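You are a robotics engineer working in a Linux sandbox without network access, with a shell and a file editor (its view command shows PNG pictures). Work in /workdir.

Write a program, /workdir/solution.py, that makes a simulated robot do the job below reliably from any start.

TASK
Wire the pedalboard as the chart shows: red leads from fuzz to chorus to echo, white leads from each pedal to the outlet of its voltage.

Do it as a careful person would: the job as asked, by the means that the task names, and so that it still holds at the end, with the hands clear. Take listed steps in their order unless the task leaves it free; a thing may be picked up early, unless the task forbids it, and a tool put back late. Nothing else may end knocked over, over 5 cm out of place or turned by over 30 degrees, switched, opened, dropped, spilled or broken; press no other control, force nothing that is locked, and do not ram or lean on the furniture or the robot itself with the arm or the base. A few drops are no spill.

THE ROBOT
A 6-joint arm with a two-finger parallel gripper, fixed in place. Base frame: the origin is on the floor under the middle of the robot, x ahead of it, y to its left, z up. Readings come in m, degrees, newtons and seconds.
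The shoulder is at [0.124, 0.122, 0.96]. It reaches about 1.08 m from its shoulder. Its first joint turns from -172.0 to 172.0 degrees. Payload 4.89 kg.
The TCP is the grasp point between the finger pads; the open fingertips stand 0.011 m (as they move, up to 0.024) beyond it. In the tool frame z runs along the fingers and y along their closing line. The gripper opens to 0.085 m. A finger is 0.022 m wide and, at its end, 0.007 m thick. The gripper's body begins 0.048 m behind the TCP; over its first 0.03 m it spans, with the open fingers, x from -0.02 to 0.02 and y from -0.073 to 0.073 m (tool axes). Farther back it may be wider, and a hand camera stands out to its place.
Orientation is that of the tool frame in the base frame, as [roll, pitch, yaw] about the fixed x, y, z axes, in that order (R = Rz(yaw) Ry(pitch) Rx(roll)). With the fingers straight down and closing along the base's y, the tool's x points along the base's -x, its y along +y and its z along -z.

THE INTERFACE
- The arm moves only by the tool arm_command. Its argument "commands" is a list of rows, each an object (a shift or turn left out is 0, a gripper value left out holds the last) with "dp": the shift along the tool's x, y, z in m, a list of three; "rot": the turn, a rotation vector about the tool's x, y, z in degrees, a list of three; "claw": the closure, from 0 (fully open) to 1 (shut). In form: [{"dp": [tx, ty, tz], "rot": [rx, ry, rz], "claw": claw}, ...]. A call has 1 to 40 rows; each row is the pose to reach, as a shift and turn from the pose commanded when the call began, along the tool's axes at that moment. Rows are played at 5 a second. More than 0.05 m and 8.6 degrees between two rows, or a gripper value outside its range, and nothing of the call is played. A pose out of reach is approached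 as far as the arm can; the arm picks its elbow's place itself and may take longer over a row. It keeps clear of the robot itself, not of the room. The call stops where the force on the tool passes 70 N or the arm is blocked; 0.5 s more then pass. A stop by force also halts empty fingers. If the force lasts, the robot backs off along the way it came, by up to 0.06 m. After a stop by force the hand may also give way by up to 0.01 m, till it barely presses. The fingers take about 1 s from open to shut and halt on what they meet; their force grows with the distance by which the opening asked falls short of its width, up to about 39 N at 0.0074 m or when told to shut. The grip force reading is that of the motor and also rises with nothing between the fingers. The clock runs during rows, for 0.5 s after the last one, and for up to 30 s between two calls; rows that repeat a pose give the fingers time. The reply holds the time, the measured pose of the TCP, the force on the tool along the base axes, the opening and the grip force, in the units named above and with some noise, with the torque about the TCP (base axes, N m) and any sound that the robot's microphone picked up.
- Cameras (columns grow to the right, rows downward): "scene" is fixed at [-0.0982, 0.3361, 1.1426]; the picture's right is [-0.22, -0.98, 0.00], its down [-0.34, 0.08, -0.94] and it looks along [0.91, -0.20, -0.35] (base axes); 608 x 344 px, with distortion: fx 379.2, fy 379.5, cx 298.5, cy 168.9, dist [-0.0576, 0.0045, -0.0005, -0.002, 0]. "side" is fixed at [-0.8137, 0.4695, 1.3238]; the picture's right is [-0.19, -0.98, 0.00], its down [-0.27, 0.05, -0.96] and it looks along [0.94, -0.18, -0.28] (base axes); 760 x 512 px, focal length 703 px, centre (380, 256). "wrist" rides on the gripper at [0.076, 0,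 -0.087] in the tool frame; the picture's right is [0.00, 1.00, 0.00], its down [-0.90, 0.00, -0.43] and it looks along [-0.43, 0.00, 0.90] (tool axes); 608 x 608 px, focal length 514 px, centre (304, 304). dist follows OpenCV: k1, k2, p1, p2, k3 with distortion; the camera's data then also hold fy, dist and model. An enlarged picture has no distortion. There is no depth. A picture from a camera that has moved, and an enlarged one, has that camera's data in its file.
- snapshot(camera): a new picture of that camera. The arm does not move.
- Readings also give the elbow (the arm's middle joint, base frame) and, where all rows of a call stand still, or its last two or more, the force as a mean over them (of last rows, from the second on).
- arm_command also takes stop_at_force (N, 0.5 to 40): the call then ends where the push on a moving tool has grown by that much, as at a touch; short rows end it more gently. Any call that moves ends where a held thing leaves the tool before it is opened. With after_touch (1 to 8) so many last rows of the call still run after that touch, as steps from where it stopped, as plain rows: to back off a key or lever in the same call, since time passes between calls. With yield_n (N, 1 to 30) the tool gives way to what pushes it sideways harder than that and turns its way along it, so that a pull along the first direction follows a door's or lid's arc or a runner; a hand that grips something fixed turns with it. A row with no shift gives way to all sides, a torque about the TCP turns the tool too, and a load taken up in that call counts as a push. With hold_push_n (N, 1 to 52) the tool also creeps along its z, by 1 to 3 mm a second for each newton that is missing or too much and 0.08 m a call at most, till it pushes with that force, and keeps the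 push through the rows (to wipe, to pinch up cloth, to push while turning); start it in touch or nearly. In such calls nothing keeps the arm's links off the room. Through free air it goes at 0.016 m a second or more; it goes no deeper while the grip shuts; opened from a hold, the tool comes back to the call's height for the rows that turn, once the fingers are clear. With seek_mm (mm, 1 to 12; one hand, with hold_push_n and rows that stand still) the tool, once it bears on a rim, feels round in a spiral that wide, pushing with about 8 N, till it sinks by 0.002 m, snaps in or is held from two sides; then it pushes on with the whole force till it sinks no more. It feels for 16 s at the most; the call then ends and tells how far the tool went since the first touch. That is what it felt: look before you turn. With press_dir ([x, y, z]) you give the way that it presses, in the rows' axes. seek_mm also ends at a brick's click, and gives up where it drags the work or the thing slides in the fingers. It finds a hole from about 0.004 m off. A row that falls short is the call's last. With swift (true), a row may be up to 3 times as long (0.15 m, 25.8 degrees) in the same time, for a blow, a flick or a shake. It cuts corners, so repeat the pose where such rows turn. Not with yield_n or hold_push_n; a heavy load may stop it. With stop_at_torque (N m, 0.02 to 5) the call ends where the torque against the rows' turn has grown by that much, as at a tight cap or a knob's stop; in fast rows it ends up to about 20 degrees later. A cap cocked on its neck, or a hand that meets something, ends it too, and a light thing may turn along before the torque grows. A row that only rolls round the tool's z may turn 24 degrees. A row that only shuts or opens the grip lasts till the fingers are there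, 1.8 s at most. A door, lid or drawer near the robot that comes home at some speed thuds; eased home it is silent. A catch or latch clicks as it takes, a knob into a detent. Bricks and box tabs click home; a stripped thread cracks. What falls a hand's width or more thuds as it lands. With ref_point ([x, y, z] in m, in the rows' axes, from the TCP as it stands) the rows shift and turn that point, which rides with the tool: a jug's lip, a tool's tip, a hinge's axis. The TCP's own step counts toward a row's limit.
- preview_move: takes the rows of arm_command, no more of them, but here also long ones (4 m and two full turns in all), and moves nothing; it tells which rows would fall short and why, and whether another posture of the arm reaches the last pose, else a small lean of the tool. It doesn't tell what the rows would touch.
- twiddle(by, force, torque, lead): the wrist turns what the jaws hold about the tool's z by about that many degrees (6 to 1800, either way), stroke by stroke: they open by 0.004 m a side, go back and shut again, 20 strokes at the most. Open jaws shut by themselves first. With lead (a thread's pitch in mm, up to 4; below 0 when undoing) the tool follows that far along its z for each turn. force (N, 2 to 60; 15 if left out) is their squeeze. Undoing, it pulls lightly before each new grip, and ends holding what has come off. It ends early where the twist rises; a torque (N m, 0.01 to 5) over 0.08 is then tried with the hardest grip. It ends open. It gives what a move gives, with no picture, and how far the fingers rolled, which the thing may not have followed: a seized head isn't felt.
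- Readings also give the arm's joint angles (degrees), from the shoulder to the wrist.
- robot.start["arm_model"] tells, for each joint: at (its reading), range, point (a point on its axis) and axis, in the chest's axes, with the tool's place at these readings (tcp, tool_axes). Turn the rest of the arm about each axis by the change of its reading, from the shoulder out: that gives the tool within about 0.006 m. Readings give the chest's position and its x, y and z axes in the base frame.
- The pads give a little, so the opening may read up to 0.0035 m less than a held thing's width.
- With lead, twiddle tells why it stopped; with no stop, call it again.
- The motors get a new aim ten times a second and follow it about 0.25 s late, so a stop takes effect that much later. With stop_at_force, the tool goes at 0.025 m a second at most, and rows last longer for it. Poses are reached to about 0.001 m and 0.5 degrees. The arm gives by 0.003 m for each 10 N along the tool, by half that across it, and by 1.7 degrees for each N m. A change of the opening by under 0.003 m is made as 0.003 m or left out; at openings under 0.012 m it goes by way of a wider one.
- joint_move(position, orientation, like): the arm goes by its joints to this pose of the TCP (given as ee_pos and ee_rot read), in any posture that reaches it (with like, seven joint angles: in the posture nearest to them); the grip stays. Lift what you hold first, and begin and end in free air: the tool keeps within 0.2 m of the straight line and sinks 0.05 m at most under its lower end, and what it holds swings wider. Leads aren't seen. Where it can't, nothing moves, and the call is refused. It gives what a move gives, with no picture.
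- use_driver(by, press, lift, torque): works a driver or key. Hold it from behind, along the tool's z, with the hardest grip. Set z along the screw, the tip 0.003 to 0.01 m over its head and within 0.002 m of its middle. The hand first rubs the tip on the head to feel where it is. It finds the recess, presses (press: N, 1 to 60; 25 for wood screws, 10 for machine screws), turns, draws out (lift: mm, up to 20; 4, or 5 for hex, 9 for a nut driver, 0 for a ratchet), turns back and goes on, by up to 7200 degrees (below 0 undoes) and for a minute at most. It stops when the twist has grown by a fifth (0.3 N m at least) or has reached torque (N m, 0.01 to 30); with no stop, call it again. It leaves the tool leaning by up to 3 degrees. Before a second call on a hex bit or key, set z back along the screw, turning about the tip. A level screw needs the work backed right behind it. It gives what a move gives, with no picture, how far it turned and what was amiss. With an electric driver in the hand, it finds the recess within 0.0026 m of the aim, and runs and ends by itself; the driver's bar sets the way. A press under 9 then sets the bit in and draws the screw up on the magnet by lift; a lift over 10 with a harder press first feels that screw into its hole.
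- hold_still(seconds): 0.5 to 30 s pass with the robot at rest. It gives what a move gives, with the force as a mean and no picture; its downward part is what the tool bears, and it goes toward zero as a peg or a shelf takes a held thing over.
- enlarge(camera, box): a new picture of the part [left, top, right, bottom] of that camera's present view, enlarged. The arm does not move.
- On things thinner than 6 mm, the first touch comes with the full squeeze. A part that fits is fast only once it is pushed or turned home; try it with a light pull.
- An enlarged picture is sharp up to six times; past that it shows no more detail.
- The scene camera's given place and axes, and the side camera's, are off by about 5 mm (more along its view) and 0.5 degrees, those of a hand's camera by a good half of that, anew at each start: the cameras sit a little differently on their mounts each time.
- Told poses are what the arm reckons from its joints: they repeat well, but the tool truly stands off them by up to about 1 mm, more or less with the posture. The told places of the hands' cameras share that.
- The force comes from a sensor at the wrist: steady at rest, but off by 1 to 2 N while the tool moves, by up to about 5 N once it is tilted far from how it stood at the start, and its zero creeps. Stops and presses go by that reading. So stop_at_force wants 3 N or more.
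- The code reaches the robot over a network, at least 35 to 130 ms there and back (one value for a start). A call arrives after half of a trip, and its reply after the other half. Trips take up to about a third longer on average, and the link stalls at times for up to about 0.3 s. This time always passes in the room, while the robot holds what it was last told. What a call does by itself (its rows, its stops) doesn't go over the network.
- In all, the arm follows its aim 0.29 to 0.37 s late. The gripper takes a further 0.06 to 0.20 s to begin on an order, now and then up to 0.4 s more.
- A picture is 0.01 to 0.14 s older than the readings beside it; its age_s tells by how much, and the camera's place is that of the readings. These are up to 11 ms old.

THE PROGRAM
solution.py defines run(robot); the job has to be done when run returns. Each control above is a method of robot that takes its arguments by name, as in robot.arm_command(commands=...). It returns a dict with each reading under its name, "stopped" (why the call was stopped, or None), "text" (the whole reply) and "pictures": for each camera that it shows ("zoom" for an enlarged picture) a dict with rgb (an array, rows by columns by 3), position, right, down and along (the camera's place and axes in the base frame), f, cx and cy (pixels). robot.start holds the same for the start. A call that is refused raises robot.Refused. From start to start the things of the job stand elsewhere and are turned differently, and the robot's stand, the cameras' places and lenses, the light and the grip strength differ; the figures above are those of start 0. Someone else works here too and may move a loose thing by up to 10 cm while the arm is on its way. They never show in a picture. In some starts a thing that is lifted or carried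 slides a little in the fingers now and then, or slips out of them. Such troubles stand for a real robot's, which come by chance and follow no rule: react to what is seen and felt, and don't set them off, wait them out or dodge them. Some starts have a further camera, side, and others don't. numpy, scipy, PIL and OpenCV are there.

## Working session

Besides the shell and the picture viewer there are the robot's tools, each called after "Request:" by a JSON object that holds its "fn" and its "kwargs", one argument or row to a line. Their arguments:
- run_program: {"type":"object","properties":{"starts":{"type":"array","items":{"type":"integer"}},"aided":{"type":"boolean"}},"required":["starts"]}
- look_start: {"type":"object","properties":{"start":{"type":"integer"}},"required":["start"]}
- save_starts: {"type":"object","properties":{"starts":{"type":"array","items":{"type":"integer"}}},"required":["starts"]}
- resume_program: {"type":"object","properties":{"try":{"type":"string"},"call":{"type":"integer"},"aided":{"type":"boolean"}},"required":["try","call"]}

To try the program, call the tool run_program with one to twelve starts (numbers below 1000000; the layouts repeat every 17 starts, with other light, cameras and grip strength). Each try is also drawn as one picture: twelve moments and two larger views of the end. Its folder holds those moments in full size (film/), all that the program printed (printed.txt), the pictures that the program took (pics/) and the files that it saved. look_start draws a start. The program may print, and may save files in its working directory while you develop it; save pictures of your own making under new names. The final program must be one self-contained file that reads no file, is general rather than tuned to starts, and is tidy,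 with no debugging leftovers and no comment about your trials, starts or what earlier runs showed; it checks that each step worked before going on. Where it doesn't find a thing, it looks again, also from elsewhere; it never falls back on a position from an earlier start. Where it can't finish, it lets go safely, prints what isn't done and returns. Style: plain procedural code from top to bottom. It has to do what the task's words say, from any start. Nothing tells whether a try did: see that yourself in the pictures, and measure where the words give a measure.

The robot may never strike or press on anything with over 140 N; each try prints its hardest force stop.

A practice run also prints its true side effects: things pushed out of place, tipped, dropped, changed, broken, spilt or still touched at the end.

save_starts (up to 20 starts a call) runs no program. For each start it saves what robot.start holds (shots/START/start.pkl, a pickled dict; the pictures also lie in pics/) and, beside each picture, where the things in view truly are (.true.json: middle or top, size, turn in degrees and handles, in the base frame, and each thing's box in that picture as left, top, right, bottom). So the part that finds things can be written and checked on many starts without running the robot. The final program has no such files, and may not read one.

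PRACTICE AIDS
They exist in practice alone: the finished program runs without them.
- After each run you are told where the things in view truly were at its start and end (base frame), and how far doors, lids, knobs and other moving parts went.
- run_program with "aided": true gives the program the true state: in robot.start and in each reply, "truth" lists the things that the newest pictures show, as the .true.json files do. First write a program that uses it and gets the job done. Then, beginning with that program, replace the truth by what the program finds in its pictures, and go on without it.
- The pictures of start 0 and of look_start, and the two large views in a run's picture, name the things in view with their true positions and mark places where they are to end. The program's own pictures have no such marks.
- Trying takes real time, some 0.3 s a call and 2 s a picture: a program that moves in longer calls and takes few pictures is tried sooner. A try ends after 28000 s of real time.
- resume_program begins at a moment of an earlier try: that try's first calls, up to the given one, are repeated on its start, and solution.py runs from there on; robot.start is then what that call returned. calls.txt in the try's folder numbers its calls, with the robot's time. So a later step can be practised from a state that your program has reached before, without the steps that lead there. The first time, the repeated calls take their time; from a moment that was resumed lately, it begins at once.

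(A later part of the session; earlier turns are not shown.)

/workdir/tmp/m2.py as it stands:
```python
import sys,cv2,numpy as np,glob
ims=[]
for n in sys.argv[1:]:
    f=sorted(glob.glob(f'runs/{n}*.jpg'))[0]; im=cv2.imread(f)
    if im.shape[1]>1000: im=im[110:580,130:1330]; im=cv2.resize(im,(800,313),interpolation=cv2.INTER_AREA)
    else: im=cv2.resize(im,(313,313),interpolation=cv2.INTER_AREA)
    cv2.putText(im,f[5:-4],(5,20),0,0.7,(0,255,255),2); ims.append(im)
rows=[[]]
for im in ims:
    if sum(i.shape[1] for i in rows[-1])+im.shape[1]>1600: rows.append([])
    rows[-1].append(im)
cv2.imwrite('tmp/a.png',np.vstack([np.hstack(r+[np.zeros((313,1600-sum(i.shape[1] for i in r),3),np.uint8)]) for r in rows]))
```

Request:
{"fn": "run_program", "kwargs": {
  "starts": [30,31,32,33,34,35]
}}

```text
start 30: the program ran to its end; ended at 1145 s after 518 calls; force stops 0; side effects: none; picture: runs/019_start30/film.png
truly, at the start (base frame, m): patch lead middle [0.624, 0.152, 0.743]; patch plug middle [0.479, 0.292, 0.746], turned 46.0 degrees; patch plug middle [0.769, 0.013, 0.746], turned 38.0 degrees; patch lead middle [0.763, -0.017, 0.743]; patch plug middle [0.612, 0.116, 0.746], turned 51.0 degrees; patch plug middle [0.914, -0.149, 0.746], turned 50.0 degrees; power lead middle [0.596, 0.09, 0.746]; power plug middle [0.425, 0.233, 0.746], turned -143.0 degrees; power plug middle [0.815, 0.02, 0.747], turned 167.0 degrees; power lead middle [0.656, 0.013, 0.742]; power plug middle [0.494, 0.182, 0.746], turned -137.0 degrees; power plug middle [0.827, -0.15, 0.746], turned -134.0 degrees; power lead middle [0.667, -0.048, 0.742]; power plug middle [0.498, 0.117, 0.746], turned -135.0 degrees; power plug middle [0.834, -0.214,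 0.746], turned -134.0 degrees
truly, at the end (base frame, m): patch lead middle [0.639, 0.092, 0.766]; patch plug middle [0.784, 0.089, 0.781], turned -101.0 degrees; patch plug middle [0.627, 0.232, 0.781], turned -41.0 degrees; patch lead middle [0.783, -0.062, 0.759]; patch plug middle [0.837, 0.04, 0.781], turned 140.0 degrees; patch plug middle [0.888, -0.007, 0.781], turned 76.0 degrees; power lead middle [0.732, -0.009, 0.762]; power plug middle [0.911, -0.035, 0.781], turned -41.0 degrees; power plug middle [0.702, 0.157, 0.781], turned -41.0 degrees; power lead middle [0.676, 0.02, 0.758]; power plug middle [0.807, 0.061, 0.78], turned -141.0 degrees; power plug middle [0.728, 0.132, 0.781], turned -42.0 degrees; power lead middle [0.556, 0.131, 0.756]; power plug middle [0.597, 0.252, 0.78], turned -138.0 degrees; power plug middle [0.675, 0.181, 0.781], turned -42.0 degrees
1 PLUG -317 -63 88 > chorus -1 m 147
   land [-231.  -90.]
2 PLUG -265 -95 66 > fuzz 1 m 156
3 PLUG 282 -95 -89 > echo -1 m 148
   land [-39. -80.]
     297.4 177 -34 59 w 0.0125 [] in row 16: the force on the tool changed b
     301.4 177 -26 59 w 0.0125 [] in row 17: the force on the tool changed b
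    at -8.7 [ 0.1 -0.4] NO SNAP Fmax 2
4 PRESS ('echo', -1) 0.008971697679258876
  gaps [-1.5, -0.1, 9.9, 9.9, 9.0, 9.8]
5 SHIFT red -140 -126 82
   w 13  -134 -127 [-51.   0.   0.] > -114 -90 -66
     378.5 -134 -126 80 w 0.0129 [] in row 3: the force on the tool changed by
the lead is held back
6 SHIFT red -139 -128 85
   w 13 bare -139 -128 [-47.   0.   0.] > -105 -88 -47
7 PLUG -112 -67 66 > chorus 1 m 156
8 PLUG -331 -143 76 > echo 0 m 124
   land [-110.  -80.]
9 PLUG -202 -102 87 > supply 0 m 130 tilt 31.7 z 15
10 PLUG -242 -135 80 > chorus 0 m 138
   land [-274. -110.]
     774.6 71 -23 59 w 0.011 [] in row 9: the force on the tool changed by
11 PLUG -327 -171 101 > supply 1 m 120
12 PLUG -195 -179 87 > fuzz 0 m 135
   land [132. -90.]
13 SHIFT white 83 -100 5
   w 11  83 -100 [52.  0.  0.] > 135 -87 37
the fingers do not hold what they should
14 SHIFT white 159 -120 -62
   w 4 bare 15 -184 [-27.   0.   0.] > -114 -189 -27
15 PLUG 10 -176 -109 > supply -1 m 114 tilt 8.1 z 7
     1097.2 -107 -23 59 w 0.011 [] in row 9: the force on the tool changed by
     1105.2 -107 -18 60 w 0.011 ['ch: [0.0022, 0.0018, 0.0003]'] in row 10: it sank and bears again, or is 
  gaps [-0.1, -3.5, -0.5, -0.3, -1.1, -3.8, -4.3, -3.5, -3.7, -0.4]
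The pedalboard is wired.

start 31: the program ran to its end; ended at 1368 s after 614 calls; force stops 0; side effects: none; picture: runs/019_start31/film.png
truly, at the start (base frame, m): patch lead middle [0.621, 0.176, 0.743]; patch plug middle [0.465, 0.302, 0.746], turned 54.0 degrees; patch plug middle [0.778, 0.049, 0.746], turned 53.0 degrees; patch lead middle [0.683, 0.084, 0.743]; patch plug middle [0.522, 0.205, 0.746], turned 55.0 degrees; patch plug middle [0.843, -0.038, 0.746], turned 55.0 degrees; power lead middle [0.605, 0.112, 0.742]; power plug middle [0.439, 0.28, 0.746], turned -136.0 degrees; power plug middle [0.77, -0.057, 0.746], turned -136.0 degrees; power lead middle [0.567, 0.086, 0.742]; power plug middle [0.399, 0.252, 0.746], turned -135.0 degrees; power plug middle [0.735, -0.08, 0.746], turned -135.0 degrees; power lead middle [0.527, 0.075, 0.742]; power plug middle [0.361, 0.242, 0.746], turned -135.0 degrees; power plug middle [0.693, -0.093, 0.746], turned -135.0 degrees
truly, at the end (base frame, m): patch lead middle [0.604, 0.139, 0.765]; patch plug middle [0.745, 0.123, 0.781], turned -76.0 degrees; patch plug middle [0.6, 0.277, 0.781], turned -44.0 degrees; patch lead middle [0.731, -0.025, 0.76]; patch plug middle [0.794, 0.07, 0.781], turned 136.0 degrees; patch plug middle [0.842, 0.019, 0.781], turned 51.0 degrees; power lead middle [0.637, 0.065, 0.765]; power plug middle [0.766, 0.093, 0.781], turned -46.0 degrees; power plug middle [0.693, 0.17, 0.781], turned -47.0 degrees; power lead middle [0.517, 0.181, 0.757]; power plug middle [0.571, 0.3, 0.781], turned -76.0 degrees; power plug middle [0.644, 0.222, 0.78], turned 132.0 degrees; power lead middle [0.69, 0.023, 0.76]; power plug middle [0.863,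 -0.011, 0.781], turned -152.0 degrees; power plug middle [0.669, 0.196, 0.781], turned -46.0 degrees
1 PLUG -279 -87 98 > chorus -1 m 155
   land [-231.  -70.]
2 PLUG -272 -79 65 > fuzz 1 m 107 tilt 3.5 z 8
3 SHIFT red 210 -48 -80
   w 13 bare 210 -51 [-37.   0.  10.] > 211 -79 -37
4 PLUG 210 -79 -81 > echo -1 m 153
   land [-89. -70.]
5 SHIFT red -142 -117 80
   w 13  -142 -117 [-57.   0.   0.] > -120 -88 -72
6 PLUG -105 -80 71 > chorus 1 m 156 tilt 3.1 z 7
7 PLUG -290 -122 93 > echo 0 m 70
   land [-99. -70.]
     541.6 -171 -70 500 w 0.0111 [] in row 18: the force on the tool changed b
the lead is held back
8 PLUG -316 -205 91 > echo 0 m 144
   land [-89. -70.]
9 PLUG -202 -98 78 > supply 0 m 124 tilt 34.6 z 14
10 PLUG -169 -251 97 > chorus 0 m 65
the fingers do not hold what they should
the plug is not where it seemed to be
12 PLUG -320 -120 98 > chorus 0 m 7 tilt 9.0 z 8
   land [-274.  -70.]
13 PLUG -298 -69 102 > supply 1 m 129 tilt 21.6 z 10
     981.5 -34 -24 59 w 0.0115 [] in row 9: the force on the tool changed by
     988.7 -33 -18 60 w 0.0115 ['ch: [0.0025, 0.0017, 0.0004]'] in row 10: it sank and bears again, or is 
14 PLUG -297 -171 92 > fuzz 0 m 138
   land [143. -90.]
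15 SHIFT white 169 -95 -27
   w 11  169 -95 [17.  0.  0.] > 150 -88 17
the fingers do not hold what they should
16 SHIFT white 160 -92 -20
   w 4  143 -130 [-3.  0.  0.] > 103 -151 -3
17 SHIFT white 139 -123 -30
   w 11  142 -118 [13.  0.  0.] > 48 -95 13
18 PLUG 42 -99 -24 > supply -1 m 134 tilt 9.8 z 8
     1294.0 -106 -20 58 w 0.0111 ['h: [0.0022, 0.0018, -0.0003]'] in row 10: it sank and bears again, or is 
     1296.3 -106 -19 58 w 0.0111 [] in row 9: the force on the tool changed by
    at -2.3 [ 1.1 -0.9] NO SNAP Fmax 6
19 PRESS ('supply', -1) 0.004010268494205112
  gaps [-3.9, -3.4, 4.3, 4.0, 4.0]
  gaps [-4.1, -3.8, -1.0, -1.4, -1.7, -3.8, -2.6, -3.9, -3.6, -0.4]
The pedalboard is wired.

start 32: the program ran to its end; ended at 1668 s after 753 calls; force stops 0; side effects: none; picture: runs/019_start32/film.png
truly, at the start (base frame, m): patch lead middle [0.694, 0.179, 0.743]; patch plug middle [0.558, 0.326, 0.746], turned 45.0 degrees; patch plug middle [0.831, 0.031, 0.746], turned 45.0 degrees; patch lead middle [0.705, 0.114, 0.743]; patch plug middle [0.564, 0.256, 0.746], turned 48.0 degrees; patch plug middle [0.847, -0.029, 0.746], turned -151.0 degrees; power lead middle [0.577, 0.134, 0.742]; power plug middle [0.449, 0.332, 0.746], turned -151.0 degrees; power plug middle [0.705, -0.063, 0.746], turned -151.0 degrees; power lead middle [0.73, 0.024, 0.742]; power plug middle [0.545, 0.162, 0.746], turned 92.0 degrees; power plug middle [0.922, -0.105, 0.746], turned -130.0 degrees; power lead middle [0.674, 0.081, 0.743]; power plug middle [0.493, 0.232, 0.746], turned 145.0 degrees; power plug middle [0.847, -0.078, 0.746], turned 62.0 degrees
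truly, at the end (base frame, m): patch lead middle [0.762, 0.006, 0.761]; patch plug middle [0.824, 0.103, 0.781], turned 134.0 degrees; patch plug middle [0.872, 0.052, 0.781], turned 39.0 degrees; patch lead middle [0.629, 0.17, 0.761]; patch plug middle [0.775, 0.156, 0.781], turned -89.0 degrees; patch plug middle [0.631, 0.311, 0.781], turned -46.0 degrees; power lead middle [0.715, 0.064, 0.762]; power plug middle [0.893, 0.022, 0.781], turned -43.0 degrees; power plug middle [0.699, 0.23, 0.781], turned -45.0 degrees; power lead middle [0.666, 0.09, 0.757]; power plug middle [0.724, 0.204, 0.781], turned 132.0 degrees; power plug middle [0.796, 0.126, 0.781], turned 130.0 degrees; power lead middle [0.629, 0.153, 0.77]; power plug middle [0.603, 0.334, 0.781], turned 131.0 degrees; power plug middle [0.753, 0.063, 0.759], turned 130.0 degrees
rus 1 m 112 tilt 6.9 z 9
9 PLUG -319 -128 80 > echo 0 m 137
   land [-99. -80.]
10 SHIFT white -208 -48 82
   w 11  -215 -51 [-55.   0.  10.] > -141 -78 -55
11 PLUG -135 -81 55 > supply 0 m 117 tilt 6.9 z 7
12 PLUG 326 -78 -78 > chorus 0 m 143
   land [-274. -110.]
13 SHIFT white -240 -19 33
   w 11 bare -241 -33 [ 76.  12. -18.] > -256 -89 76
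     879.1 -240 -33 33 w 0.0 [] in row 3: the held thing left the tool; th
the fingers do not hold what they should
14 SHIFT white -239 -18 37
   w 4 bare -218 -53 [ 77.   0. -10.] > -220 -110 77
15 PLUG -244 -76 35 > supply 1 m 126
16 PLUG -209 -163 97 > fuzz 0 m 139
   land [143. -80.]
the plug is not where it seemed to be
18 PLUG -178 -247 84 > supply -1 m 14
the fingers do not hold what they should
19 SHIFT white -177 -247 84
   w 4  -130 -241 [-42.   0.   0.] > -73 -170 -42
the fingers do not hold what they should
the plug is not where it seemed to be
21 SHIFT white -179 -247 84
   w 4  -115 -240 [-42.   0.   0.] > -56 -169 -42
the fingers do not hold what they should
22 SHIFT white -176 -246 84
   w 4  -99 -240 [-44.   0.   0.] > -43 -169 -44
the fingers do not hold what they should
23 PLUG -175 -247 84 > supply -1 m 13
the fingers do not hold what they should
24 SHIFT white -173 -246 83
   w 4  -134 -242 [-43.   0.   0.] > -81 -171 -43
the fingers do not hold what they should
the plug is not where it seemed to be
26 SHIFT white -175 -246 84
   w 4  -121 -247 [-45.   0.   0.] > -66 -176 -45
the fingers do not hold what they should
the plug is not where it seemed to be
the plug is not where it seemed to be
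29 PLUG -178 -246 84 > supply -1 m 12
the fingers do not hold what they should
the plug is not where it seemed to be
31 SHIFT white -177 -246 84
   w 4  -136 -247 [-47.   0.   0.] > -80 -176 -47
the fingers do not hold what they should
the plug is not where it seemed to be
33 SHIFT white -177 -247 84
   w 4  -121 -246 [-47.   0.   0.] > -64 -175 -47
the fingers do not hold what they should
34 SHIFT white -181 -248 97
   w 11 bare -187 -249 [-40.   0.   0.] > -231 -176 -40
the fingers do not hold what they should
35 SHIFT white -173 -247 83
   w 11 bare -173 -247 [-54.   0.   0.] > -210 -175 -54
the fingers do not hold what they should
36 SHIFT white -177 -246 84
   w 4  -137 -246 [-47.   0.   0.] > -79 -175 -47
the fingers do not hold what they should
37 SHIFT white -179 -247 84
   w 4  -124 -247 [-47.   0.   0.] > -66 -176 -47
the fingers do not hold what they should
Not done: [[('fuzz', 0), ('supply', -1)]]

start 33: the program ran to its end; ended at 1081 s after 486 calls; force stops 0; side effects: none; picture: runs/019_start33/film.png
truly, at the start (base frame, m): patch lead middle [0.741, 0.282, 0.743]; patch plug middle [0.596, 0.42, 0.746], turned 49.0 degrees; patch plug middle [0.887, 0.144, 0.746], turned 48.0 degrees; patch lead middle [0.82, 0.145, 0.743]; patch plug middle [0.67, 0.279, 0.746], turned 51.0 degrees; patch plug middle [0.97, 0.012, 0.746], turned 50.0 degrees; power lead middle [0.663, 0.233, 0.742]; power plug middle [0.486, 0.389, 0.746], turned -131.0 degrees; power plug middle [0.84, 0.077, 0.746], turned -131.0 degrees; power lead middle [0.758, 0.12, 0.742]; power plug middle [0.577, 0.271, 0.746], turned -130.0 degrees; power lead middle [0.672, 0.129, 0.742]; power plug middle [0.507, 0.297, 0.746], turned -136.0 degrees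; power plug middle [0.837, -0.04, 0.746], turned -136.0 degrees; humbucker middle [0.438, 0.791, 0.771], turned -45.0 degrees
truly, at the end (base frame, m): patch lead middle [0.656, 0.298, 0.762]; patch plug middle [0.801, 0.281, 0.781], turned -110.0 degrees; patch plug middle [0.662, 0.44, 0.781], turned -47.0 degrees; patch lead middle [0.783, 0.133, 0.761]; patch plug middle [0.849, 0.226, 0.781], turned 132.0 degrees; patch plug middle [0.895, 0.174, 0.781], turned 15.0 degrees; power lead middle [0.74, 0.189, 0.762]; power plug middle [0.915, 0.143, 0.781], turned 132.0 degrees; power plug middle [0.728, 0.357, 0.781], turned -49.0 degrees; power lead middle [0.646, 0.163, 0.711]; power plug middle [0.821, 0.25, 0.781], turned 132.0 degrees; power plug middle [0.573, 0.133, 0.532], turned 32.0 degrees; power lead middle [0.673, 0.129, 0.742]; power plug middle [0.507, 0.297, 0.746], turned -135.0 degrees; power plug middle [0.837, -0.04, 0.746], turned -135.0 degrees
1 PLUG -196 -69 95 > chorus -1 m 156
   land [-231. -110.]
2 PLUG -269 -139 83 > fuzz 1 m 158
3 PLUG 340 -59 -83 > echo -1 m 156
   land [-98. -70.]
4 PLUG -126 -90 65 > chorus 1 m 157 tilt 4.5 z 8
5 PLUG -255 -174 98 > echo 0 m 140
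   land [-99. -80.]
6 PLUG -190 -108 77 > supply 0 m 114 tilt 2.8 z 6
7 PLUG -106 -184 99 > chorus 0 m 144
   land [-274. -110.]
the plug is not where it seemed to be
9 SHIFT white -15 -250 -81
   w 11  -15 -250 [-40.   0.   0.] > -30 -175 -40
the fingers do not hold what they should
10 SHIFT white -15 -249 -81
   w 4  -59 -251 [-53.   0.   0.] > -118 -177 -53
the fingers do not hold what they should
11 SHIFT white -15 -250 -81
the lead can't be moved from where it lies
12 SHIFT white -15 -250 -82
the lead can't be moved from where it lies
13 SHIFT white -16 -249 -82
the lead can't be moved from where it lies
14 SHIFT white -15 -250 -81
   w 11  -15 -250 [-40.   0.   0.] > -45 -175 -40
the fingers do not hold what they should
15 SHIFT white -15 -250 -81
   w 4  -58 -252 [-55.   0.   0.] > -118 -177 -55
the fingers do not hold what they should
16 SHIFT white -15 -249 -81
the lead can't be moved from where it lies
17 SHIFT white -15 -250 -81
the lead can't be moved from where it lies
the plug is not where it seemed to be
19 SHIFT white -15 -249 -81
the lead can't be moved from where it lies
20 PLUG -15 -250 -81 > supply 1 m 16
the fingers do not hold what they should
21 SHIFT white -15 -250 -82
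   w 11  -9 -249 [-40.   0.   0.] > -39 -174 -40
the fingers do not hold what they should
22 SHIFT white -15 -250 -80
   w 4  -58 -253 [-54.   0.   0.] > -117 -179 -54
the fingers do not hold what they should
23 SHIFT white -15 -249 -80
the lead can't be moved from where it lies
24 SHIFT white -15 -249 -81
the lead can't be moved from where it lies
25 SHIFT white -15 -249 -80
the lead can't be moved from where it lies
26 SHIFT white -15 -249 -82
   w 11  -15 -249 [-40.   0.   0.] > -45 -175 -40
the fingers do not hold what they should
27 SHIFT white -15 -249 -81
   w 4  -58 -252 [-54.   0.   0.] > -118 -177 -54
the fingers do not hold what they should
28 SHIFT white -15 -249 -80
the lead can't be moved from where it lies
Not done: [[('chorus', 0), ('supply', 1)], [('fuzz', 0), ('supply', -1)]]

start 34: the program ran to its end; ended at 3027 s after 1491 calls; force stops 0; side effects: pb power4 a on the floor; pb power4 b on the floor; picture: runs/019_start34/film.png
truly, at the start (base frame, m): patch lead middle [0.753, 0.2, 0.743]; patch plug middle [0.606, 0.337, 0.746], turned 49.0 degrees; patch plug middle [0.9, 0.063, 0.746], turned 49.0 degrees; patch lead middle [0.801, 0.083, 0.743]; patch plug middle [0.66, 0.225, 0.746], turned 47.0 degrees; patch plug middle [0.943, -0.06, 0.746], turned 47.0 degrees; power lead middle [0.649, 0.19, 0.742]; power plug middle [0.473, 0.347, 0.746], turned -132.0 degrees; power plug middle [0.825, 0.033, 0.746], turned -132.0 degrees; power lead middle [0.738, 0.045, 0.742]; power plug middle [0.569, 0.209, 0.746], turned -134.0 degrees; power plug middle [0.907, -0.12, 0.746], turned -134.0 degrees; power lead middle [0.579, 0.165, 0.742]; power plug middle [0.4, 0.319, 0.746], turned -131.0 degrees; power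 plug middle [0.758, 0.012, 0.746], turned -131.0 degrees
truly, at the end (base frame, m): patch lead middle [0.661, 0.225, 0.764]; patch plug middle [0.802, 0.21, 0.781], turned -178.0 degrees; patch plug middle [0.659, 0.367, 0.781], turned -44.0 degrees; patch lead middle [0.785, 0.117, 0.765]; patch plug middle [0.898, 0.106, 0.781], turned 157.0 degrees; patch plug middle [0.851, 0.157, 0.781], turned -49.0 degrees; power lead middle [0.737, 0.139, 0.758]; power plug middle [0.918, 0.076, 0.781], turned 155.0 degrees; power plug middle [0.715, 0.278, 0.75], turned 141.0 degrees; power lead middle [0.69, 0.047, 0.715]; power plug middle [0.823, 0.18, 0.781], turned -169.0 degrees; power plug middle [0.636, 0.001, 0.53], turned 71.0 degrees; power lead middle [0.65, 0.148, 0.004]; power plug middle [0.634, -0.022, 0.006], turned -55.0 degrees; power plug middle [0.566, 0.116, 0.01], turned -154.0 degrees
 bare -73 -86 [57.  0.  0.] > 60 -198 102
the fingers do not hold what they should
     2414.0 -73 -85 151 w 0.0109 ['heard: pop'] 
     2417.2 -11 -178 497 w 0.0851 ['heard: thud'] 
the plug has left jack ('supply', 0)
61 PLUG -106 -161 30 > supply 0 m 36
  board [0.1 1.2] 0.04
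62 SHIFT white -110 105 16
   w 4 bare -81 -72 [51.  0.  0.] > 41 -179 96
the fingers do not hold what they should
the plug is not where it seemed to be
64 SHIFT white 36 -316 169
   w 4 bare 51 -235 [36.  0.  0.] > 98 -129 -9
65 SHIFT white -77 97 0
   w 4 bare -85 -61 [42. 12.  0.] > 62 -192 87
the lead is held back
66 SHIFT white -77 93 -1
   w 4 bare -87 -61 [39. 12.  0.] > 57 -191 84
the fingers did not come down on the bare bench
67 SHIFT white -90 91 7
   w 4 bare -85 -52 [26. 24.  0.] > -44 -197 56
the fingers met something over the bench
68 SHIFT white -96 88 11
   w 4 bare -85 -71 [43.  0.  0.] > -195 -195 -2
     2654.9 -85 -70 68 w 0.0011 [] in row 3: the force on the tool changed by
the lead is held back
69 SHIFT white -91 88 9
   w 4 bare -90 -72 [51.  0.  0.] > 24 -188 96
     2685.6 -90 -73 82 w 0.0025 ['heard: pop'] 
the plug has left jack ('supply', 0)
71 PLUG -27 -164 7 > supply 0 m 4 tilt 22.9 z 10
     2769.1 -71 -25 59 w 0.0115 [] in row 9: the force on the tool changed by
     2776.4 -71 -19 59 w 0.0115 ['ch: [0.0028, 0.0019, 0.0007]'] in row 10: it sank and bears again, or is 
72 SHIFT white -81 95 3
   w 4 bare -79 -75 [59.  0.  0.] > 47 -194 104
the fingers do not hold what they should
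73 SHIFT white -98 95 12
   w 4 bare -84 -66 [60. 12.  0.] > 4 -179 105
     2834.7 -81 -70 36 w 0.0025 [] in row 2: the force on the tool changed by
the lead is held back
74 SHIFT white -84 97 3
   w 4 bare -91 -49 [22. 24.  0.] > -124 -198 -8
the fingers met something over the bench
75 SHIFT white -87 96 6
   w 4 bare -86 -61 [46. 12.  0.] > -9 -185 91
     2880.9 -85 -68 42 w 0.0011 [] in row 2: the force on the tool changed by
the lead is held back
     2882.4 -85 -70 26 w 0.0011 ['heard: pop'] 
76 PRESS ('supply', 0) 0.013357541320704939
  gaps [-3.2, 13.8, 13.4, None, None]
77 PRESS ('supply', 0) 0.013257448070182823
  gaps [-3.3, 13.7, 13.3, None, None]
78 PRESS ('supply', 0) 0.013265309637196764
  gaps [-3.3, 13.4, 13.3, None, None]
79 PRESS ('supply', 0) 0.013265309637196847
  gaps [-3.1, 14.0, 13.3, None, None]
80 PRESS ('supply', 0) 0.012374439070170887
  gaps [-3.3, 13.7, 12.4, None, None]
Not done: [[('chorus', 0), ('supply', 1)], [('fuzz', 0), ('supply', -1)]]

start 35: the program ran to its end; ended at 1820 s after 892 calls; force stops 0; side effects: pb power3 a on the floor; pb power3 b on the floor; picture: runs/019_start35/film.png
truly, at the start (base frame, m): patch lead middle [0.767, 0.243, 0.743]; patch plug middle [0.624, 0.385, 0.746], turned 48.0 degrees; patch plug middle [0.909, 0.101, 0.746], turned 47.0 degrees; patch lead middle [0.773, 0.186, 0.743]; patch plug middle [0.631, 0.328, 0.746], turned 48.0 degrees; patch plug middle [0.915, 0.044, 0.746], turned 47.0 degrees; power lead middle [0.75, 0.113, 0.744]; power plug middle [0.609, 0.302, 0.746], turned -136.0 degrees; power plug middle [0.885, -0.079, 0.746], turned 36.0 degrees; power lead middle [0.745, 0.132, 0.743]; power plug middle [0.569, 0.285, 0.746], turned -137.0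 degrees; power plug middle [0.915, -0.027, 0.746], turned -136.0 degrees; power lead middle [0.66, 0.206, 0.742]; power plug middle [0.509, 0.386, 0.746], turned -143.0 degrees; power plug middle [0.809, 0.023, 0.746], turned -148.0 degrees
truly, at the end (base frame, m): patch lead middle [0.83, 0.112, 0.761]; patch plug middle [0.88, 0.216, 0.781], turned 140.0 degrees; patch plug middle [0.934, 0.171, 0.781], turned -8.0 degrees; patch lead middle [0.689, 0.257, 0.768]; patch plug middle [0.825, 0.263, 0.781], turned 157.0 degrees; patch plug middle [0.663, 0.399, 0.781], turned 140.0 degrees; power lead middle [0.726, 0.18, 0.758]; power plug middle [0.768, 0.304, 0.78], turned 145.0 degrees; power plug middle [0.849, 0.235, 0.781], turned 79.0 degrees; power lead middle [0.633, 0.127, 0.007]; power plug middle [0.571, -0.004, 0.006], turned -165.0 degrees; power plug middle [0.695, 0.018, 0.006], turned 166.0 degrees; power lead middle [0.776, 0.169, 0.763]; power plug middle [0.958, 0.144, 0.781], turned 95.0 degrees; power plug middle [0.74, 0.327, 0.781], turned -39.0 degrees
.  0.] > 51 -180 114
     1029.6 -70 -73 46 w 0.0017 [] in row 2: the force on the tool changed by
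the lead is held back
20 SHIFT white -89 126 4
   w 4 bare -70 -74 [70.  0.  0.] > 92 -159 130
     1057.5 -70 -73 46 w 0.0013 [] in row 2: the force on the tool changed by
the lead is held back
21 SHIFT white -54 -311 153
   w 4 bare -10 -223 [23.  0.  0.] > 22 -121 -7
22 SHIFT white -99 116 9
   w 4 bare -68 -74 [75.  0.  0.] > 51 -187 120
the fingers do not hold what they should
23 SHIFT white -95 116 7
   w 4 bare -73 -65 [72. 12.  0.] > 38 -187 117
     1144.3 -73 -64 34 w 0.0172 ['heard: pop'] 
the plug has left jack ('supply', 0)
25 SHIFT white 15 -160 -70
   w 11  15 -160 [-20.   0.   0.] > -15 -75 -20
26 PLUG -11 -75 -67 > supply 0 m 29 tilt 18.2 z 9
the plug is not where it seemed to be
the plug is not where it seemed to be
29 SHIFT white -224 -97 75
   w 4 bare 49 -131 [35.  0.  0.] > 78 -184 35
     1335.5 52 -135 82 w 0.0017 [] in row 1: the force on the tool changed by
the lead is held back
30 SHIFT white -228 -98 77
   w 4 bare 57 -132 [39.  0.  0.] > 105 -184 39
     1366.7 57 -130 72 w 0.0013 [] in row 3: the force on the tool changed by
the lead is held back
31 SHIFT white -225 -94 73
   w 4 bare 61 -133 [38.  0.  0.] > 121 -188 38
     1397.0 61 -133 82 w 0.0017 ['heard: pop'] 
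the plug has left jack ('chorus', 0)
33 PLUG 302 -227 -106 > chorus 0 m 125
   land [-274. -110.]
     1489.4 127 -110 500 w 0.0112 ['heard: thud, thud'] 
34 PLUG -324 -121 85 > supply 1 m 112 tilt -2.8 z 6
     1610.5 -34 -17 61 w 0.0116 [] in row 3: the force on the tool changed by
    at 0.6 [0.9 0. ] NO SNAP Fmax 16
35 PRESS ('supply', 1) 0.0012683764018828914
  gaps [-1.8, 0.1, 2.6, 1.3]
the plug is not where it seemed to be
the plug is not where it seemed to be
the plug is not where it seemed to be
  board [0.3 1.2] 0.09
the plug is not where it seemed to be
no loose white lead is to be seen
no loose white lead is to be seen
no loose white lead is to be seen
no loose white lead is to be seen
no loose white lead is to be seen
the plug is not where it seemed to be
the plug is not where it seemed to be
the plug is not where it seemed to be
the plug is not where it seemed to be
the plug is not where it seemed to be
no loose white lead is to be seen
the plug is not where it seemed to be
no loose white lead is to be seen
no loose white lead is to be seen
no loose white lead is to be seen
the plug is not where it seemed to be
Not done: [[('fuzz', 0), ('supply', -1)]]
```

```bash
cd /workdir; cut -c1-110 runs/019_start34/printed.txt | head -32; echo; cut -c1-110 runs/019_start35/printed.txt | head -30; python3 tmp/m2.py 019_start32/16s 019_start32/17s 019_start33/07s 019_start33/08s 019_start31/07s 019_start31/08s 019_start31/10s 019_start31/12s
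```

```text
1 PLUG -182 -65 95 > chorus -1 m 155
   land [-231. -110.]
     121.6 35 -44 59 w 0.0123 [] in row 11: the force on the tool changed b
     127.2 35 -26 59 w 0.0123 [] in row 25: the force on the tool changed b
    at -9.1 [-0.1 -1.5] NO SNAP Fmax 6
2 PRESS ('chorus', -1) 0.009124852567001993
  gaps [8.6, 10.0, 9.1, 9.8]
3 SHIFT red -271 -146 84
   w 13  -265 -146 [-54.   0.   0.] > -249 -113 -54
the fingers do not hold what they should
4 SHIFT red -268 -144 83
   w 5 bare -210 -151 [-57.   0.   0.] > -167 -119 -57
5 PLUG -225 -105 63 > fuzz 1 m 155
6 PLUG -63 -101 92 > echo -1 m 156
   land [-89. -90.]
7 SHIFT red -131 -126 79
   w 13 bare -137 -125 [-58.   0.   0.] > -111 -99 -58
8 PLUG -104 -101 77 > chorus 1 m 158
     510.5 107 -23 60 w 0.0129 [] in row 11: the force on the tool changed b
    at -5.2 [-0.3  0.2] NO SNAP Fmax 8
9 PRESS ('chorus', 1) 0.005147381283441221
  gaps [-3.4, -1.9, 5.1, 5.4, 5.1, 5.6]
10 PLUG -289 -159 93 > echo 0 m 144
   land [-110.  -70.]
     646.6 213 -23 59 w 0.0112 [] in row 9: the force on the tool changed by
     655.2 213 -16 61 w 0.0112 ['ch: [0.0035, 0.0032, 0.0021]'] in row 10: it sank and bears again, or is 
11 PLUG -192 -105 81 > supply 0 m 101
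12 PLUG -123 -180 93 > chorus 0 m 146
   land [-274. -110.]
the plug is not where it seemed to be
the plug is not where it seemed to be
15 SHIFT white -289 -224 92

1 PLUG -147 -83 85 > chorus -1 m 157
   land [-231.  -80.]
     72.4 -179 -80 143 w 0.0 ['heard: thud'] in row 1: the held thing left the tool; th
the fingers do not hold what they should
2 PLUG -207 -76 86 > chorus -1 m 158
   land [-231.  -80.]
3 SHIFT red -272 -114 77
   w 13  -266 -115 [-53.   0.   0.] > -264 -89 -53
the fingers do not hold what they should
4 SHIFT red -270 -112 76
   w 5 bare -36 -118 [-24.   0.   0.] > 10 -106 -24
5 SHIFT red -236 -123 80
   w 13  -236 -123 [-50.   0.   0.] > -255 -75 -50
6 PLUG -255 -76 80 > fuzz 1 m 142
7 PLUG 195 -76 -95 > echo -1 m 152
   land [-89. -70.]
     455.1 177 -32 58 w 0.0125 [] in row 16: the force on the tool changed b
     459.3 178 -24 59 w 0.0125 [] in row 18: the force on the tool changed b
    at -6.9 [ 0.9 -1.3] NO SNAP Fmax 4
8 PRESS ('echo', -1) 0.009426471699237611
  gaps [-1.7, -0.3, 9.9, 9.4, 10.2, 9.7]
9 PLUG -128 -81 56 > chorus 1 m 65 tilt 7.6 z 9
     563.9 107 -20 59 w 0.0125 [] in row 14: the force on the tool changed b
    at -3.0 [ 0.4 -0.2] NO SNAP Fmax 5
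10 PRESS ('chorus', 1) 0.004647728590405024
  gaps [-1.7, -0.5, 6.4, 6.2, 4.6, 5.7]
11 PLUG -282 -115 101 > echo 0 m 130
   land [-99. -70.]
12 SHIFT white -208 -49 85
   w 11  -208 -53 [-45.   0.  10.] > -135 -79 -45
```

View /workdir/tmp/a.png

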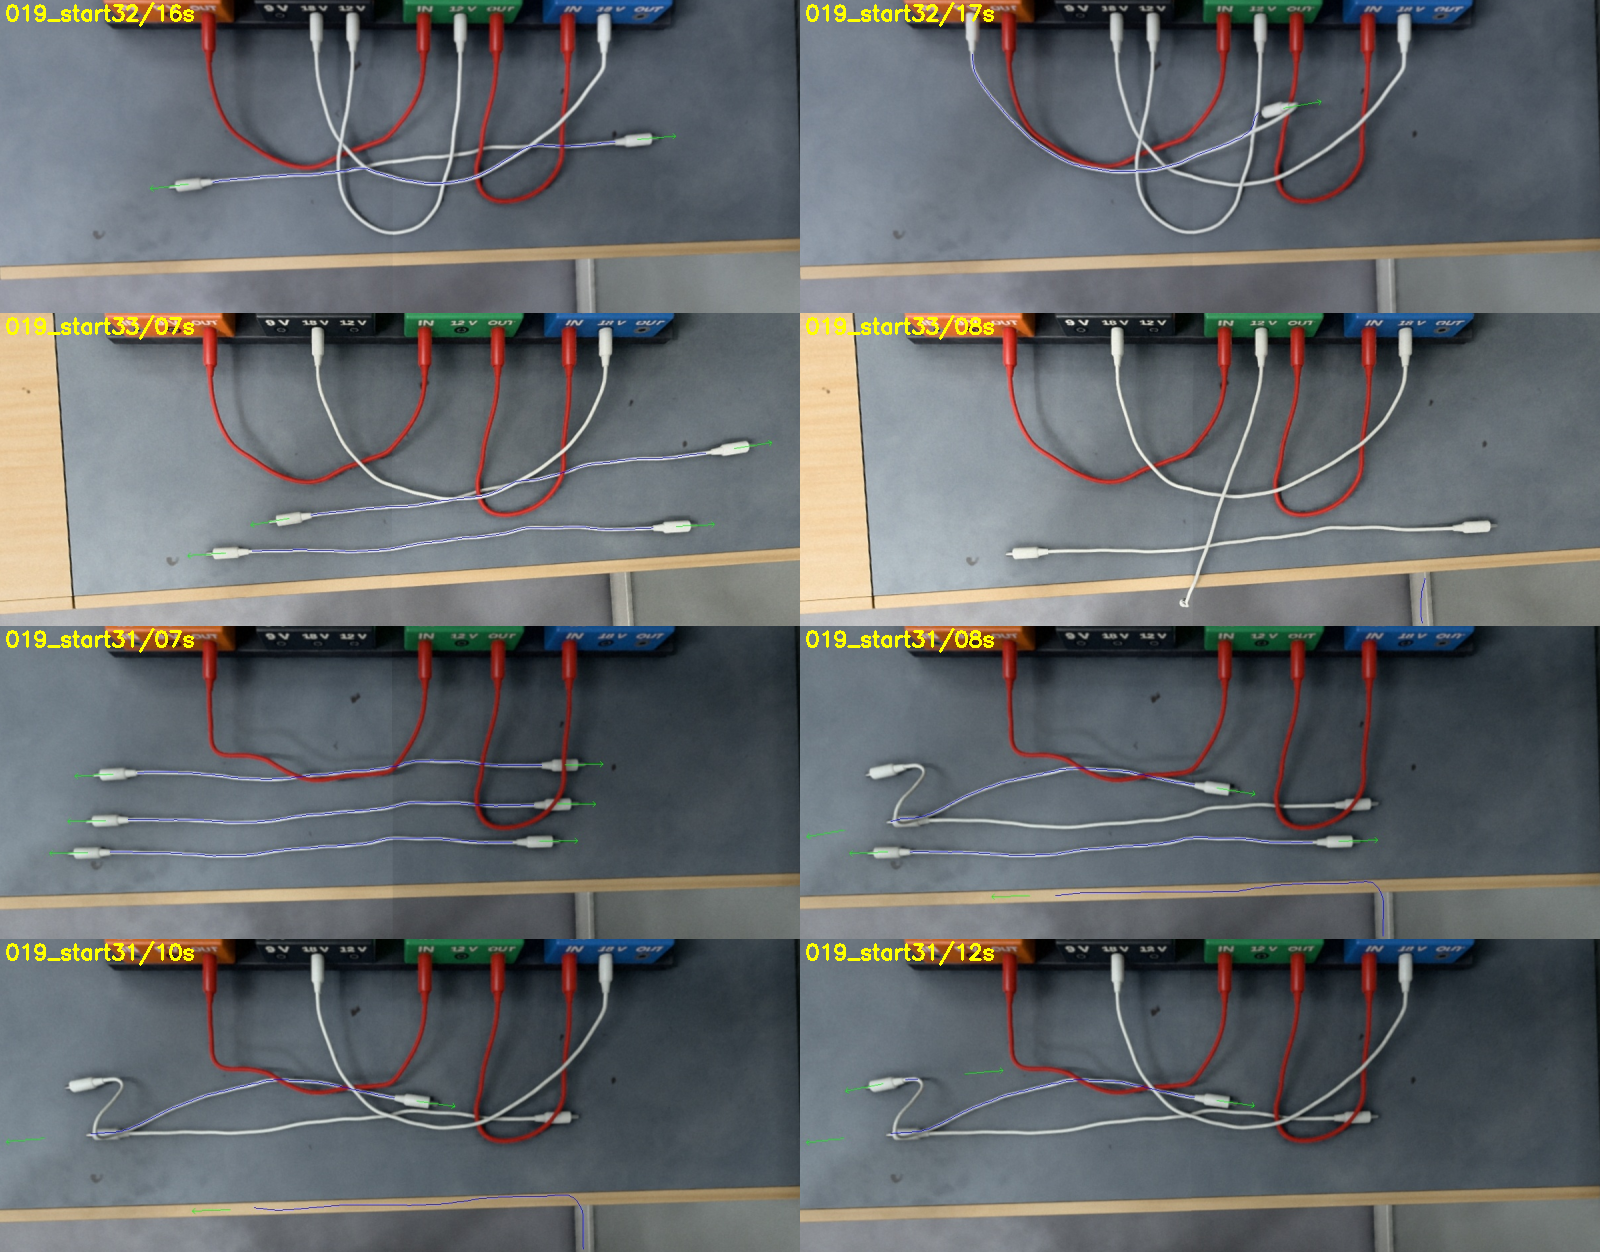

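```bash
cd /workdir && cut -c1-100 runs/019_start34/printed.txt | sed -n '32,46p'; echo; cut -c1-100 runs/019_start35/printed.txt | sed -n '31,44p'; python3 tmp/m2.py 019_start34/12s 019_start34/13s 019_start34/16s 019_start34/18s 019_start35/12s 019_start35/14s 019_start35/15s 019_start35/33s; sed -n '/round 7 /,/round 8 /p' runs/019_start31/moves.txt | cut -c1-110 | sed -n '14,28p'
```

```text
15 SHIFT white -289 -224 92
   w 4 bare -223 -222 [-45.   0.   0.] > -174 -173 -45
the fingers do not hold what they should
16 SHIFT white -292 -190 106
   w 4 bare -229 -171 [-32.   0.   0.] > -177 -132 -32
17 SHIFT white -287 -161 108
   w 4 bare -198 -132 [-33.   0.   0.] > -135 -71 -33
the fingers do not hold what they should
18 PLUG 25 -249 95 > supply 1 m 11
the fingers do not hold what they should
19 PLUG 27 -247 88 > supply 1 m 11 tilt 16.5 z 9
the fingers do not hold what they should
20 SHIFT white -287 -160 108
   w 4 bare -198 -131 [-33.   0.   0.] > -136 -71 -33
the fingers do not hold what they should

13 PLUG -140 -79 70 > supply 0 m 20 tilt 22.9 z 10
14 PLUG -181 -156 86 > chorus 0 m 30
   land [-274. -110.]
     915.7 72 -23 59 w 0.0112 [] in row 9: the force on the tool changed by
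the plug is not where it seemed to be
the plug is not where it seemed to be
17 SHIFT white -100 126 9
   w 4 bare -71 -70 [62.  0.  0.] > 54 -193 107
     973.2 -71 -69 46 w 0.002 [] in row 2: the force on the tool changed by
the lead is held back
18 SHIFT white -90 126 5
   w 4 bare -71 -74 [66.  0.  0.] > -254 -192 6
     1001.8 -71 -73 45 w 0.002 [] in row 2: the force on the tool changed by
the lead is held back
   lift 30
   land [-99. -70.]
513.4 [-315.3 -123.6   82.1] [136.1   2.9   0.2] F[ 1.  -0.4 -0.6] w0.0111 [] 
517.0 [-315.8 -114.5  152.4] [136.1   5.6  -0.4] F[ 0.6 -0.3 -0.5] w0.0111 [] 
520.5 [-315.9 -106.1  222.1] [136.    8.1   0.1] F[ 1.1  0.1 -0.5] w0.0111 [] 
524.0 [-315.9  -97.1  291.2] [136.4  11.1  -0.3] F[ 1. -1.  0.] w0.0111 [] 
527.6 [-316.   -87.7  361.3] [136.   14.4   0.3] F[ 1.4 -0.5  0.1] w0.0111 [] 
531.3 [-315.8  -79.6  430.9] [135.9  16.9  -0.2] F[ 1.8 -0.3 -0.6] w0.0111 [] 
534.8 [-315.5  -70.   500.2] [136.3  20.    0. ] F[ 2.4 -1.1 -0.8] w0.0111 [] 
541.6 [-171.   -70.5  500.3] [13.8 20.   0.2] F[-1.7  1.   0.9] w0.0111 [] stopped in row 18: the force on the
     541.6 -171 -70 500 w 0.0111 [] in row 18: the force on the tool changed b
561.5 [-315.2 -112.8  170.2] [136.4   6.1  -0.3] F[ 0.7 -0.1  0. ] w0.0111 [] 
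565.7 [-315.2 -124.7   83.1] [136.4   2.8  -0.1] F[0.2 0.6 0.4] w0.0111 [] 
the lead is held back
568.9 [-315.3 -124.1   25.8] [136.4   2.8  -0.2] F[ 0.7 -0.8  0.1] w0.0111 [] 
```

View /workdir/tmp/a.png

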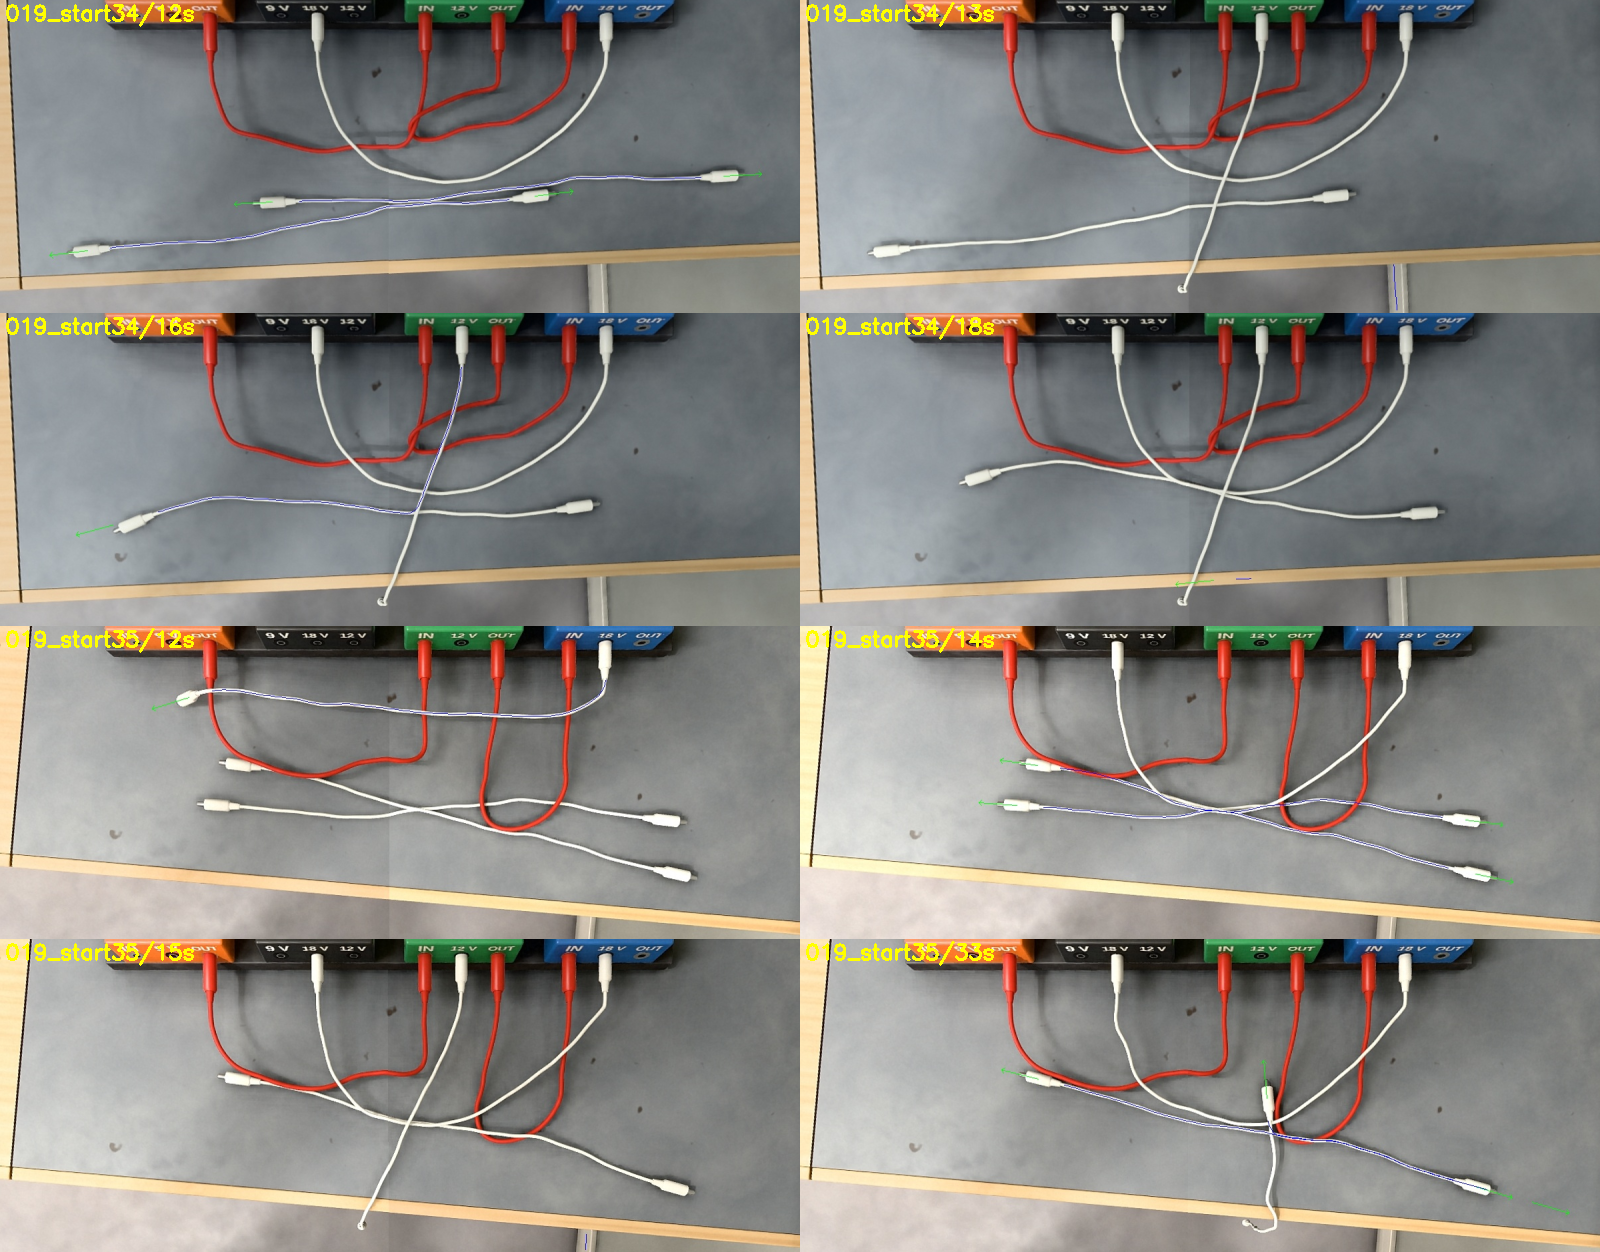

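```bash
cd /workdir && sed -n '/round 7 /,/round 8 /p' runs/019_start33/moves.txt | cut -c1-100 | sed -n '15,36p'; sed -n '/round 14 /,/round 15 /p' runs/019_start35/moves.txt | cut -c1-100 | sed -n '22,34p'; grep -n "arm_command" runs/019_start33/calls.txt | awk '$2>470 && $2<560' | head -40 | tr '\n' ';'; ls runs/019_start33/film
```

```text
   land [-274. -110.]
575.9 [-130.9 -187.9   81.9] [140.2   3.2   0.3] F[ 0.7  0.6 -0.7] w0.0112 [] 
579.4 [-130.7 -174.3  152.3] [140.2   5.7   0. ] F[ 0.5  0.7 -0.8] w0.0112 [] 
582.9 [-130.8 -161.3  221.9] [140.2   8.9   0.5] F[ 0.2  0.6 -1.1] w0.0112 [] 
586.4 [-130.8 -148.4  291.4] [140.2  11.8   0. ] F[ 0.2  0.5 -0.8] w0.0112 [] 
590.1 [-131.2 -136.1  361.5] [140.3  14.3  -0.1] F[ 0.   0.5 -1. ] w0.0112 [] 
593.6 [-131.  -122.6  430.6] [140.2  17.1   0.1] F[ 0.1  0.7 -1.1] w0.0112 [] 
597.1 [-130.7 -110.2  500. ] [140.6  20.4   0.1] F[ 0.1  0.9 -1. ] w0.0112 [] 
603.5 [-273.9 -109.2  501. ] [-48.9  20.5   0. ] F[ 0.7  0.7 -0.5] w0.0112 [] 
607.4 [-214.8 -110.2  448.3] [-48.8  19.6  -0.1] F[0.1 0.7 0. ] w0.0112 [] 
610.9 [-168.2 -108.8  395.7] [-47.4  20.    0.1] F[ 0.2  0.6 -0.3] w0.0112 [] 
614.3 [-123.7 -105.9  343.6] [-44.   19.1   0. ] F[ 0.2  0.8 -0.3] w0.0112 [] 
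617.6 [ -82.9 -101.7  291.2] [-37.3  17.6   0.2] F[ 0.   0.5 -0.3] w0.0112 [] 
620.9 [-42.2 -93.9 239.7] [-26.8  15.9  -0.4] F[-0.5  0.8 -0.1] w0.0112 [] 
624.2 [ -4.2 -82.3 187.5] [-11.   13.2   0.1] F[-0.4  0.3 -0.3] w0.0112 [] 
627.6 [ 34.  -64.9 134.1] [11.6  8.3  0.1] F[-0.4  0.2 -0.3] w0.0112 [] 
631.0 [ 71.  -44.7  82.4] [41.4  3.   0.1] F[-0.2  0.3 -0.1] w0.0112 [] 
633.0 [ 71.3 -37.3  61.4] [41.3  3.   0. ] F[0.2 0.4 0.2] w0.0112 [] 
635.5 [ 70.5 -23.5  60.8] [40.9  3.  -0.2] F[-0.8 -4.4  0.8] w0.0112 [] 
638.4 [ 70.7 -16.5  61. ] [40.9  2.9 -0.2] F[-1.5 -7.   0.8] w0.0112 ['heard: snap'] 
639.7 [ 70.8 -16.5  61.1] [41.   2.7 -0.1] F[ -3.1 -11.6   1.6] w0.0112 [] 
640.5 [ 70.7 -16.5  60.9] [41.   3.1 -0.2] F[-2.2 -3.   0.1] w0.0112 [] 
878.2 [-207.2 -109.8  500.9] [136.8  20.2   0.1] F[0.8 0.9 0.5] w0.0112 [] 
883.6 [-273.8 -110.   500.3] [-40.4  19.9   0.1] F[ 1.1 -1.3 -0.7] w0.0112 [] 
887.5 [-215.  -110.   448.4] [-39.8  19.9   0.1] F[ 0.9 -1.2 -1. ] w0.0112 [] 
890.9 [-167.2 -108.5  395.3] [-38.8  19.9   0.1] F[ 1.2 -1.2 -1. ] w0.0112 [] 
894.3 [-124.1 -106.6  344.1] [-35.8  19.1  -0.4] F[ 1.  -1.2 -1. ] w0.0112 [] 
897.6 [ -83.2 -101.3  291.8] [-28.5  17.7   0.4] F[ 1.3 -1.  -1.2] w0.0112 [] 
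901.0 [-42.4 -94.  239.2] [-18.   15.8  -0.1] F[ 0.9 -1.4 -1.1] w0.0112 [] 
904.2 [ -3.1 -82.2 186.9] [-2.4 12.9 -0.3] F[ 0.9 -0.8 -1. ] w0.0112 [] 
907.5 [ 33.7 -65.1 134.3] [20.2  8.8  0.1] F[ 0.7 -0.5 -0.8] w0.0112 [] 
910.9 [ 71.5 -42.9  83.1] [49.6  3.   0.1] F[ 0.4 -0.9 -0.2] w0.0112 [] 
913.0 [ 70.2 -36.7  60.6] [50.1  3.   0.1] F[ 0.5 -0.5 -0.2] w0.0112 [] 
915.7 [ 71.9 -22.7  59.2] [50.   2.7  0.1] F[ 1.5 -1.5 -2.9] w0.0112 [] stopped in row 9: the force 
     915.7 72 -23 59 w 0.0112 [] in row 9: the force on the tool changed by
205:205 471.1 s arm_command;206:206 473.8 s arm_command;207:207 476.7 s arm_command;208:208 477.6 s arm_command;209:209 479.0 s arm_command;210:210 481.7 s arm_command;211:211 482.6 s arm_command;212:212 486.3 s arm_command;214:214 488.2 s arm_command;216:216 495.2 s arm_command;218:218 497.5 s arm_command;220:220 500.6 s arm_command;222:222 503.5 s arm_command;223:223 507.1 s arm_command;224:224 509.0 s arm_command;225:225 509.9 s arm_command;226:226 511.7 s arm_command;227:227 514.7 s arm_command;228:228 515.6 s arm_command;229:229 519.4 s arm_command;230:230 520.7 s arm_command;231:231 521.8 s arm_command;232:232 522.9 s arm_command;233:233 524.7 s arm_command;234:234 528.3 s arm_command;236:236 530.5 s arm_command;237:237 533.1 s arm_command;238:238 536.2 s arm_command;239:239 537.4 s arm_command;240:240 538.3 s arm_command;241:241 539.6 s arm_command;242:242 542.3 s arm_command;243:243 543.4 s arm_command;244:244 546.6 s arm_command;246:246 548.6 s arm_command;248:248 555.7 s arm_command;250:250 558.0 s arm_command;00_0s.png
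01_34s.png
02_77s.png
03_112s.png
04_167s.png
05_241s.png
06_361s.png
07_497s.png
08_687s.png
09_808s.png
10_955s.png
11_1081s.png
```

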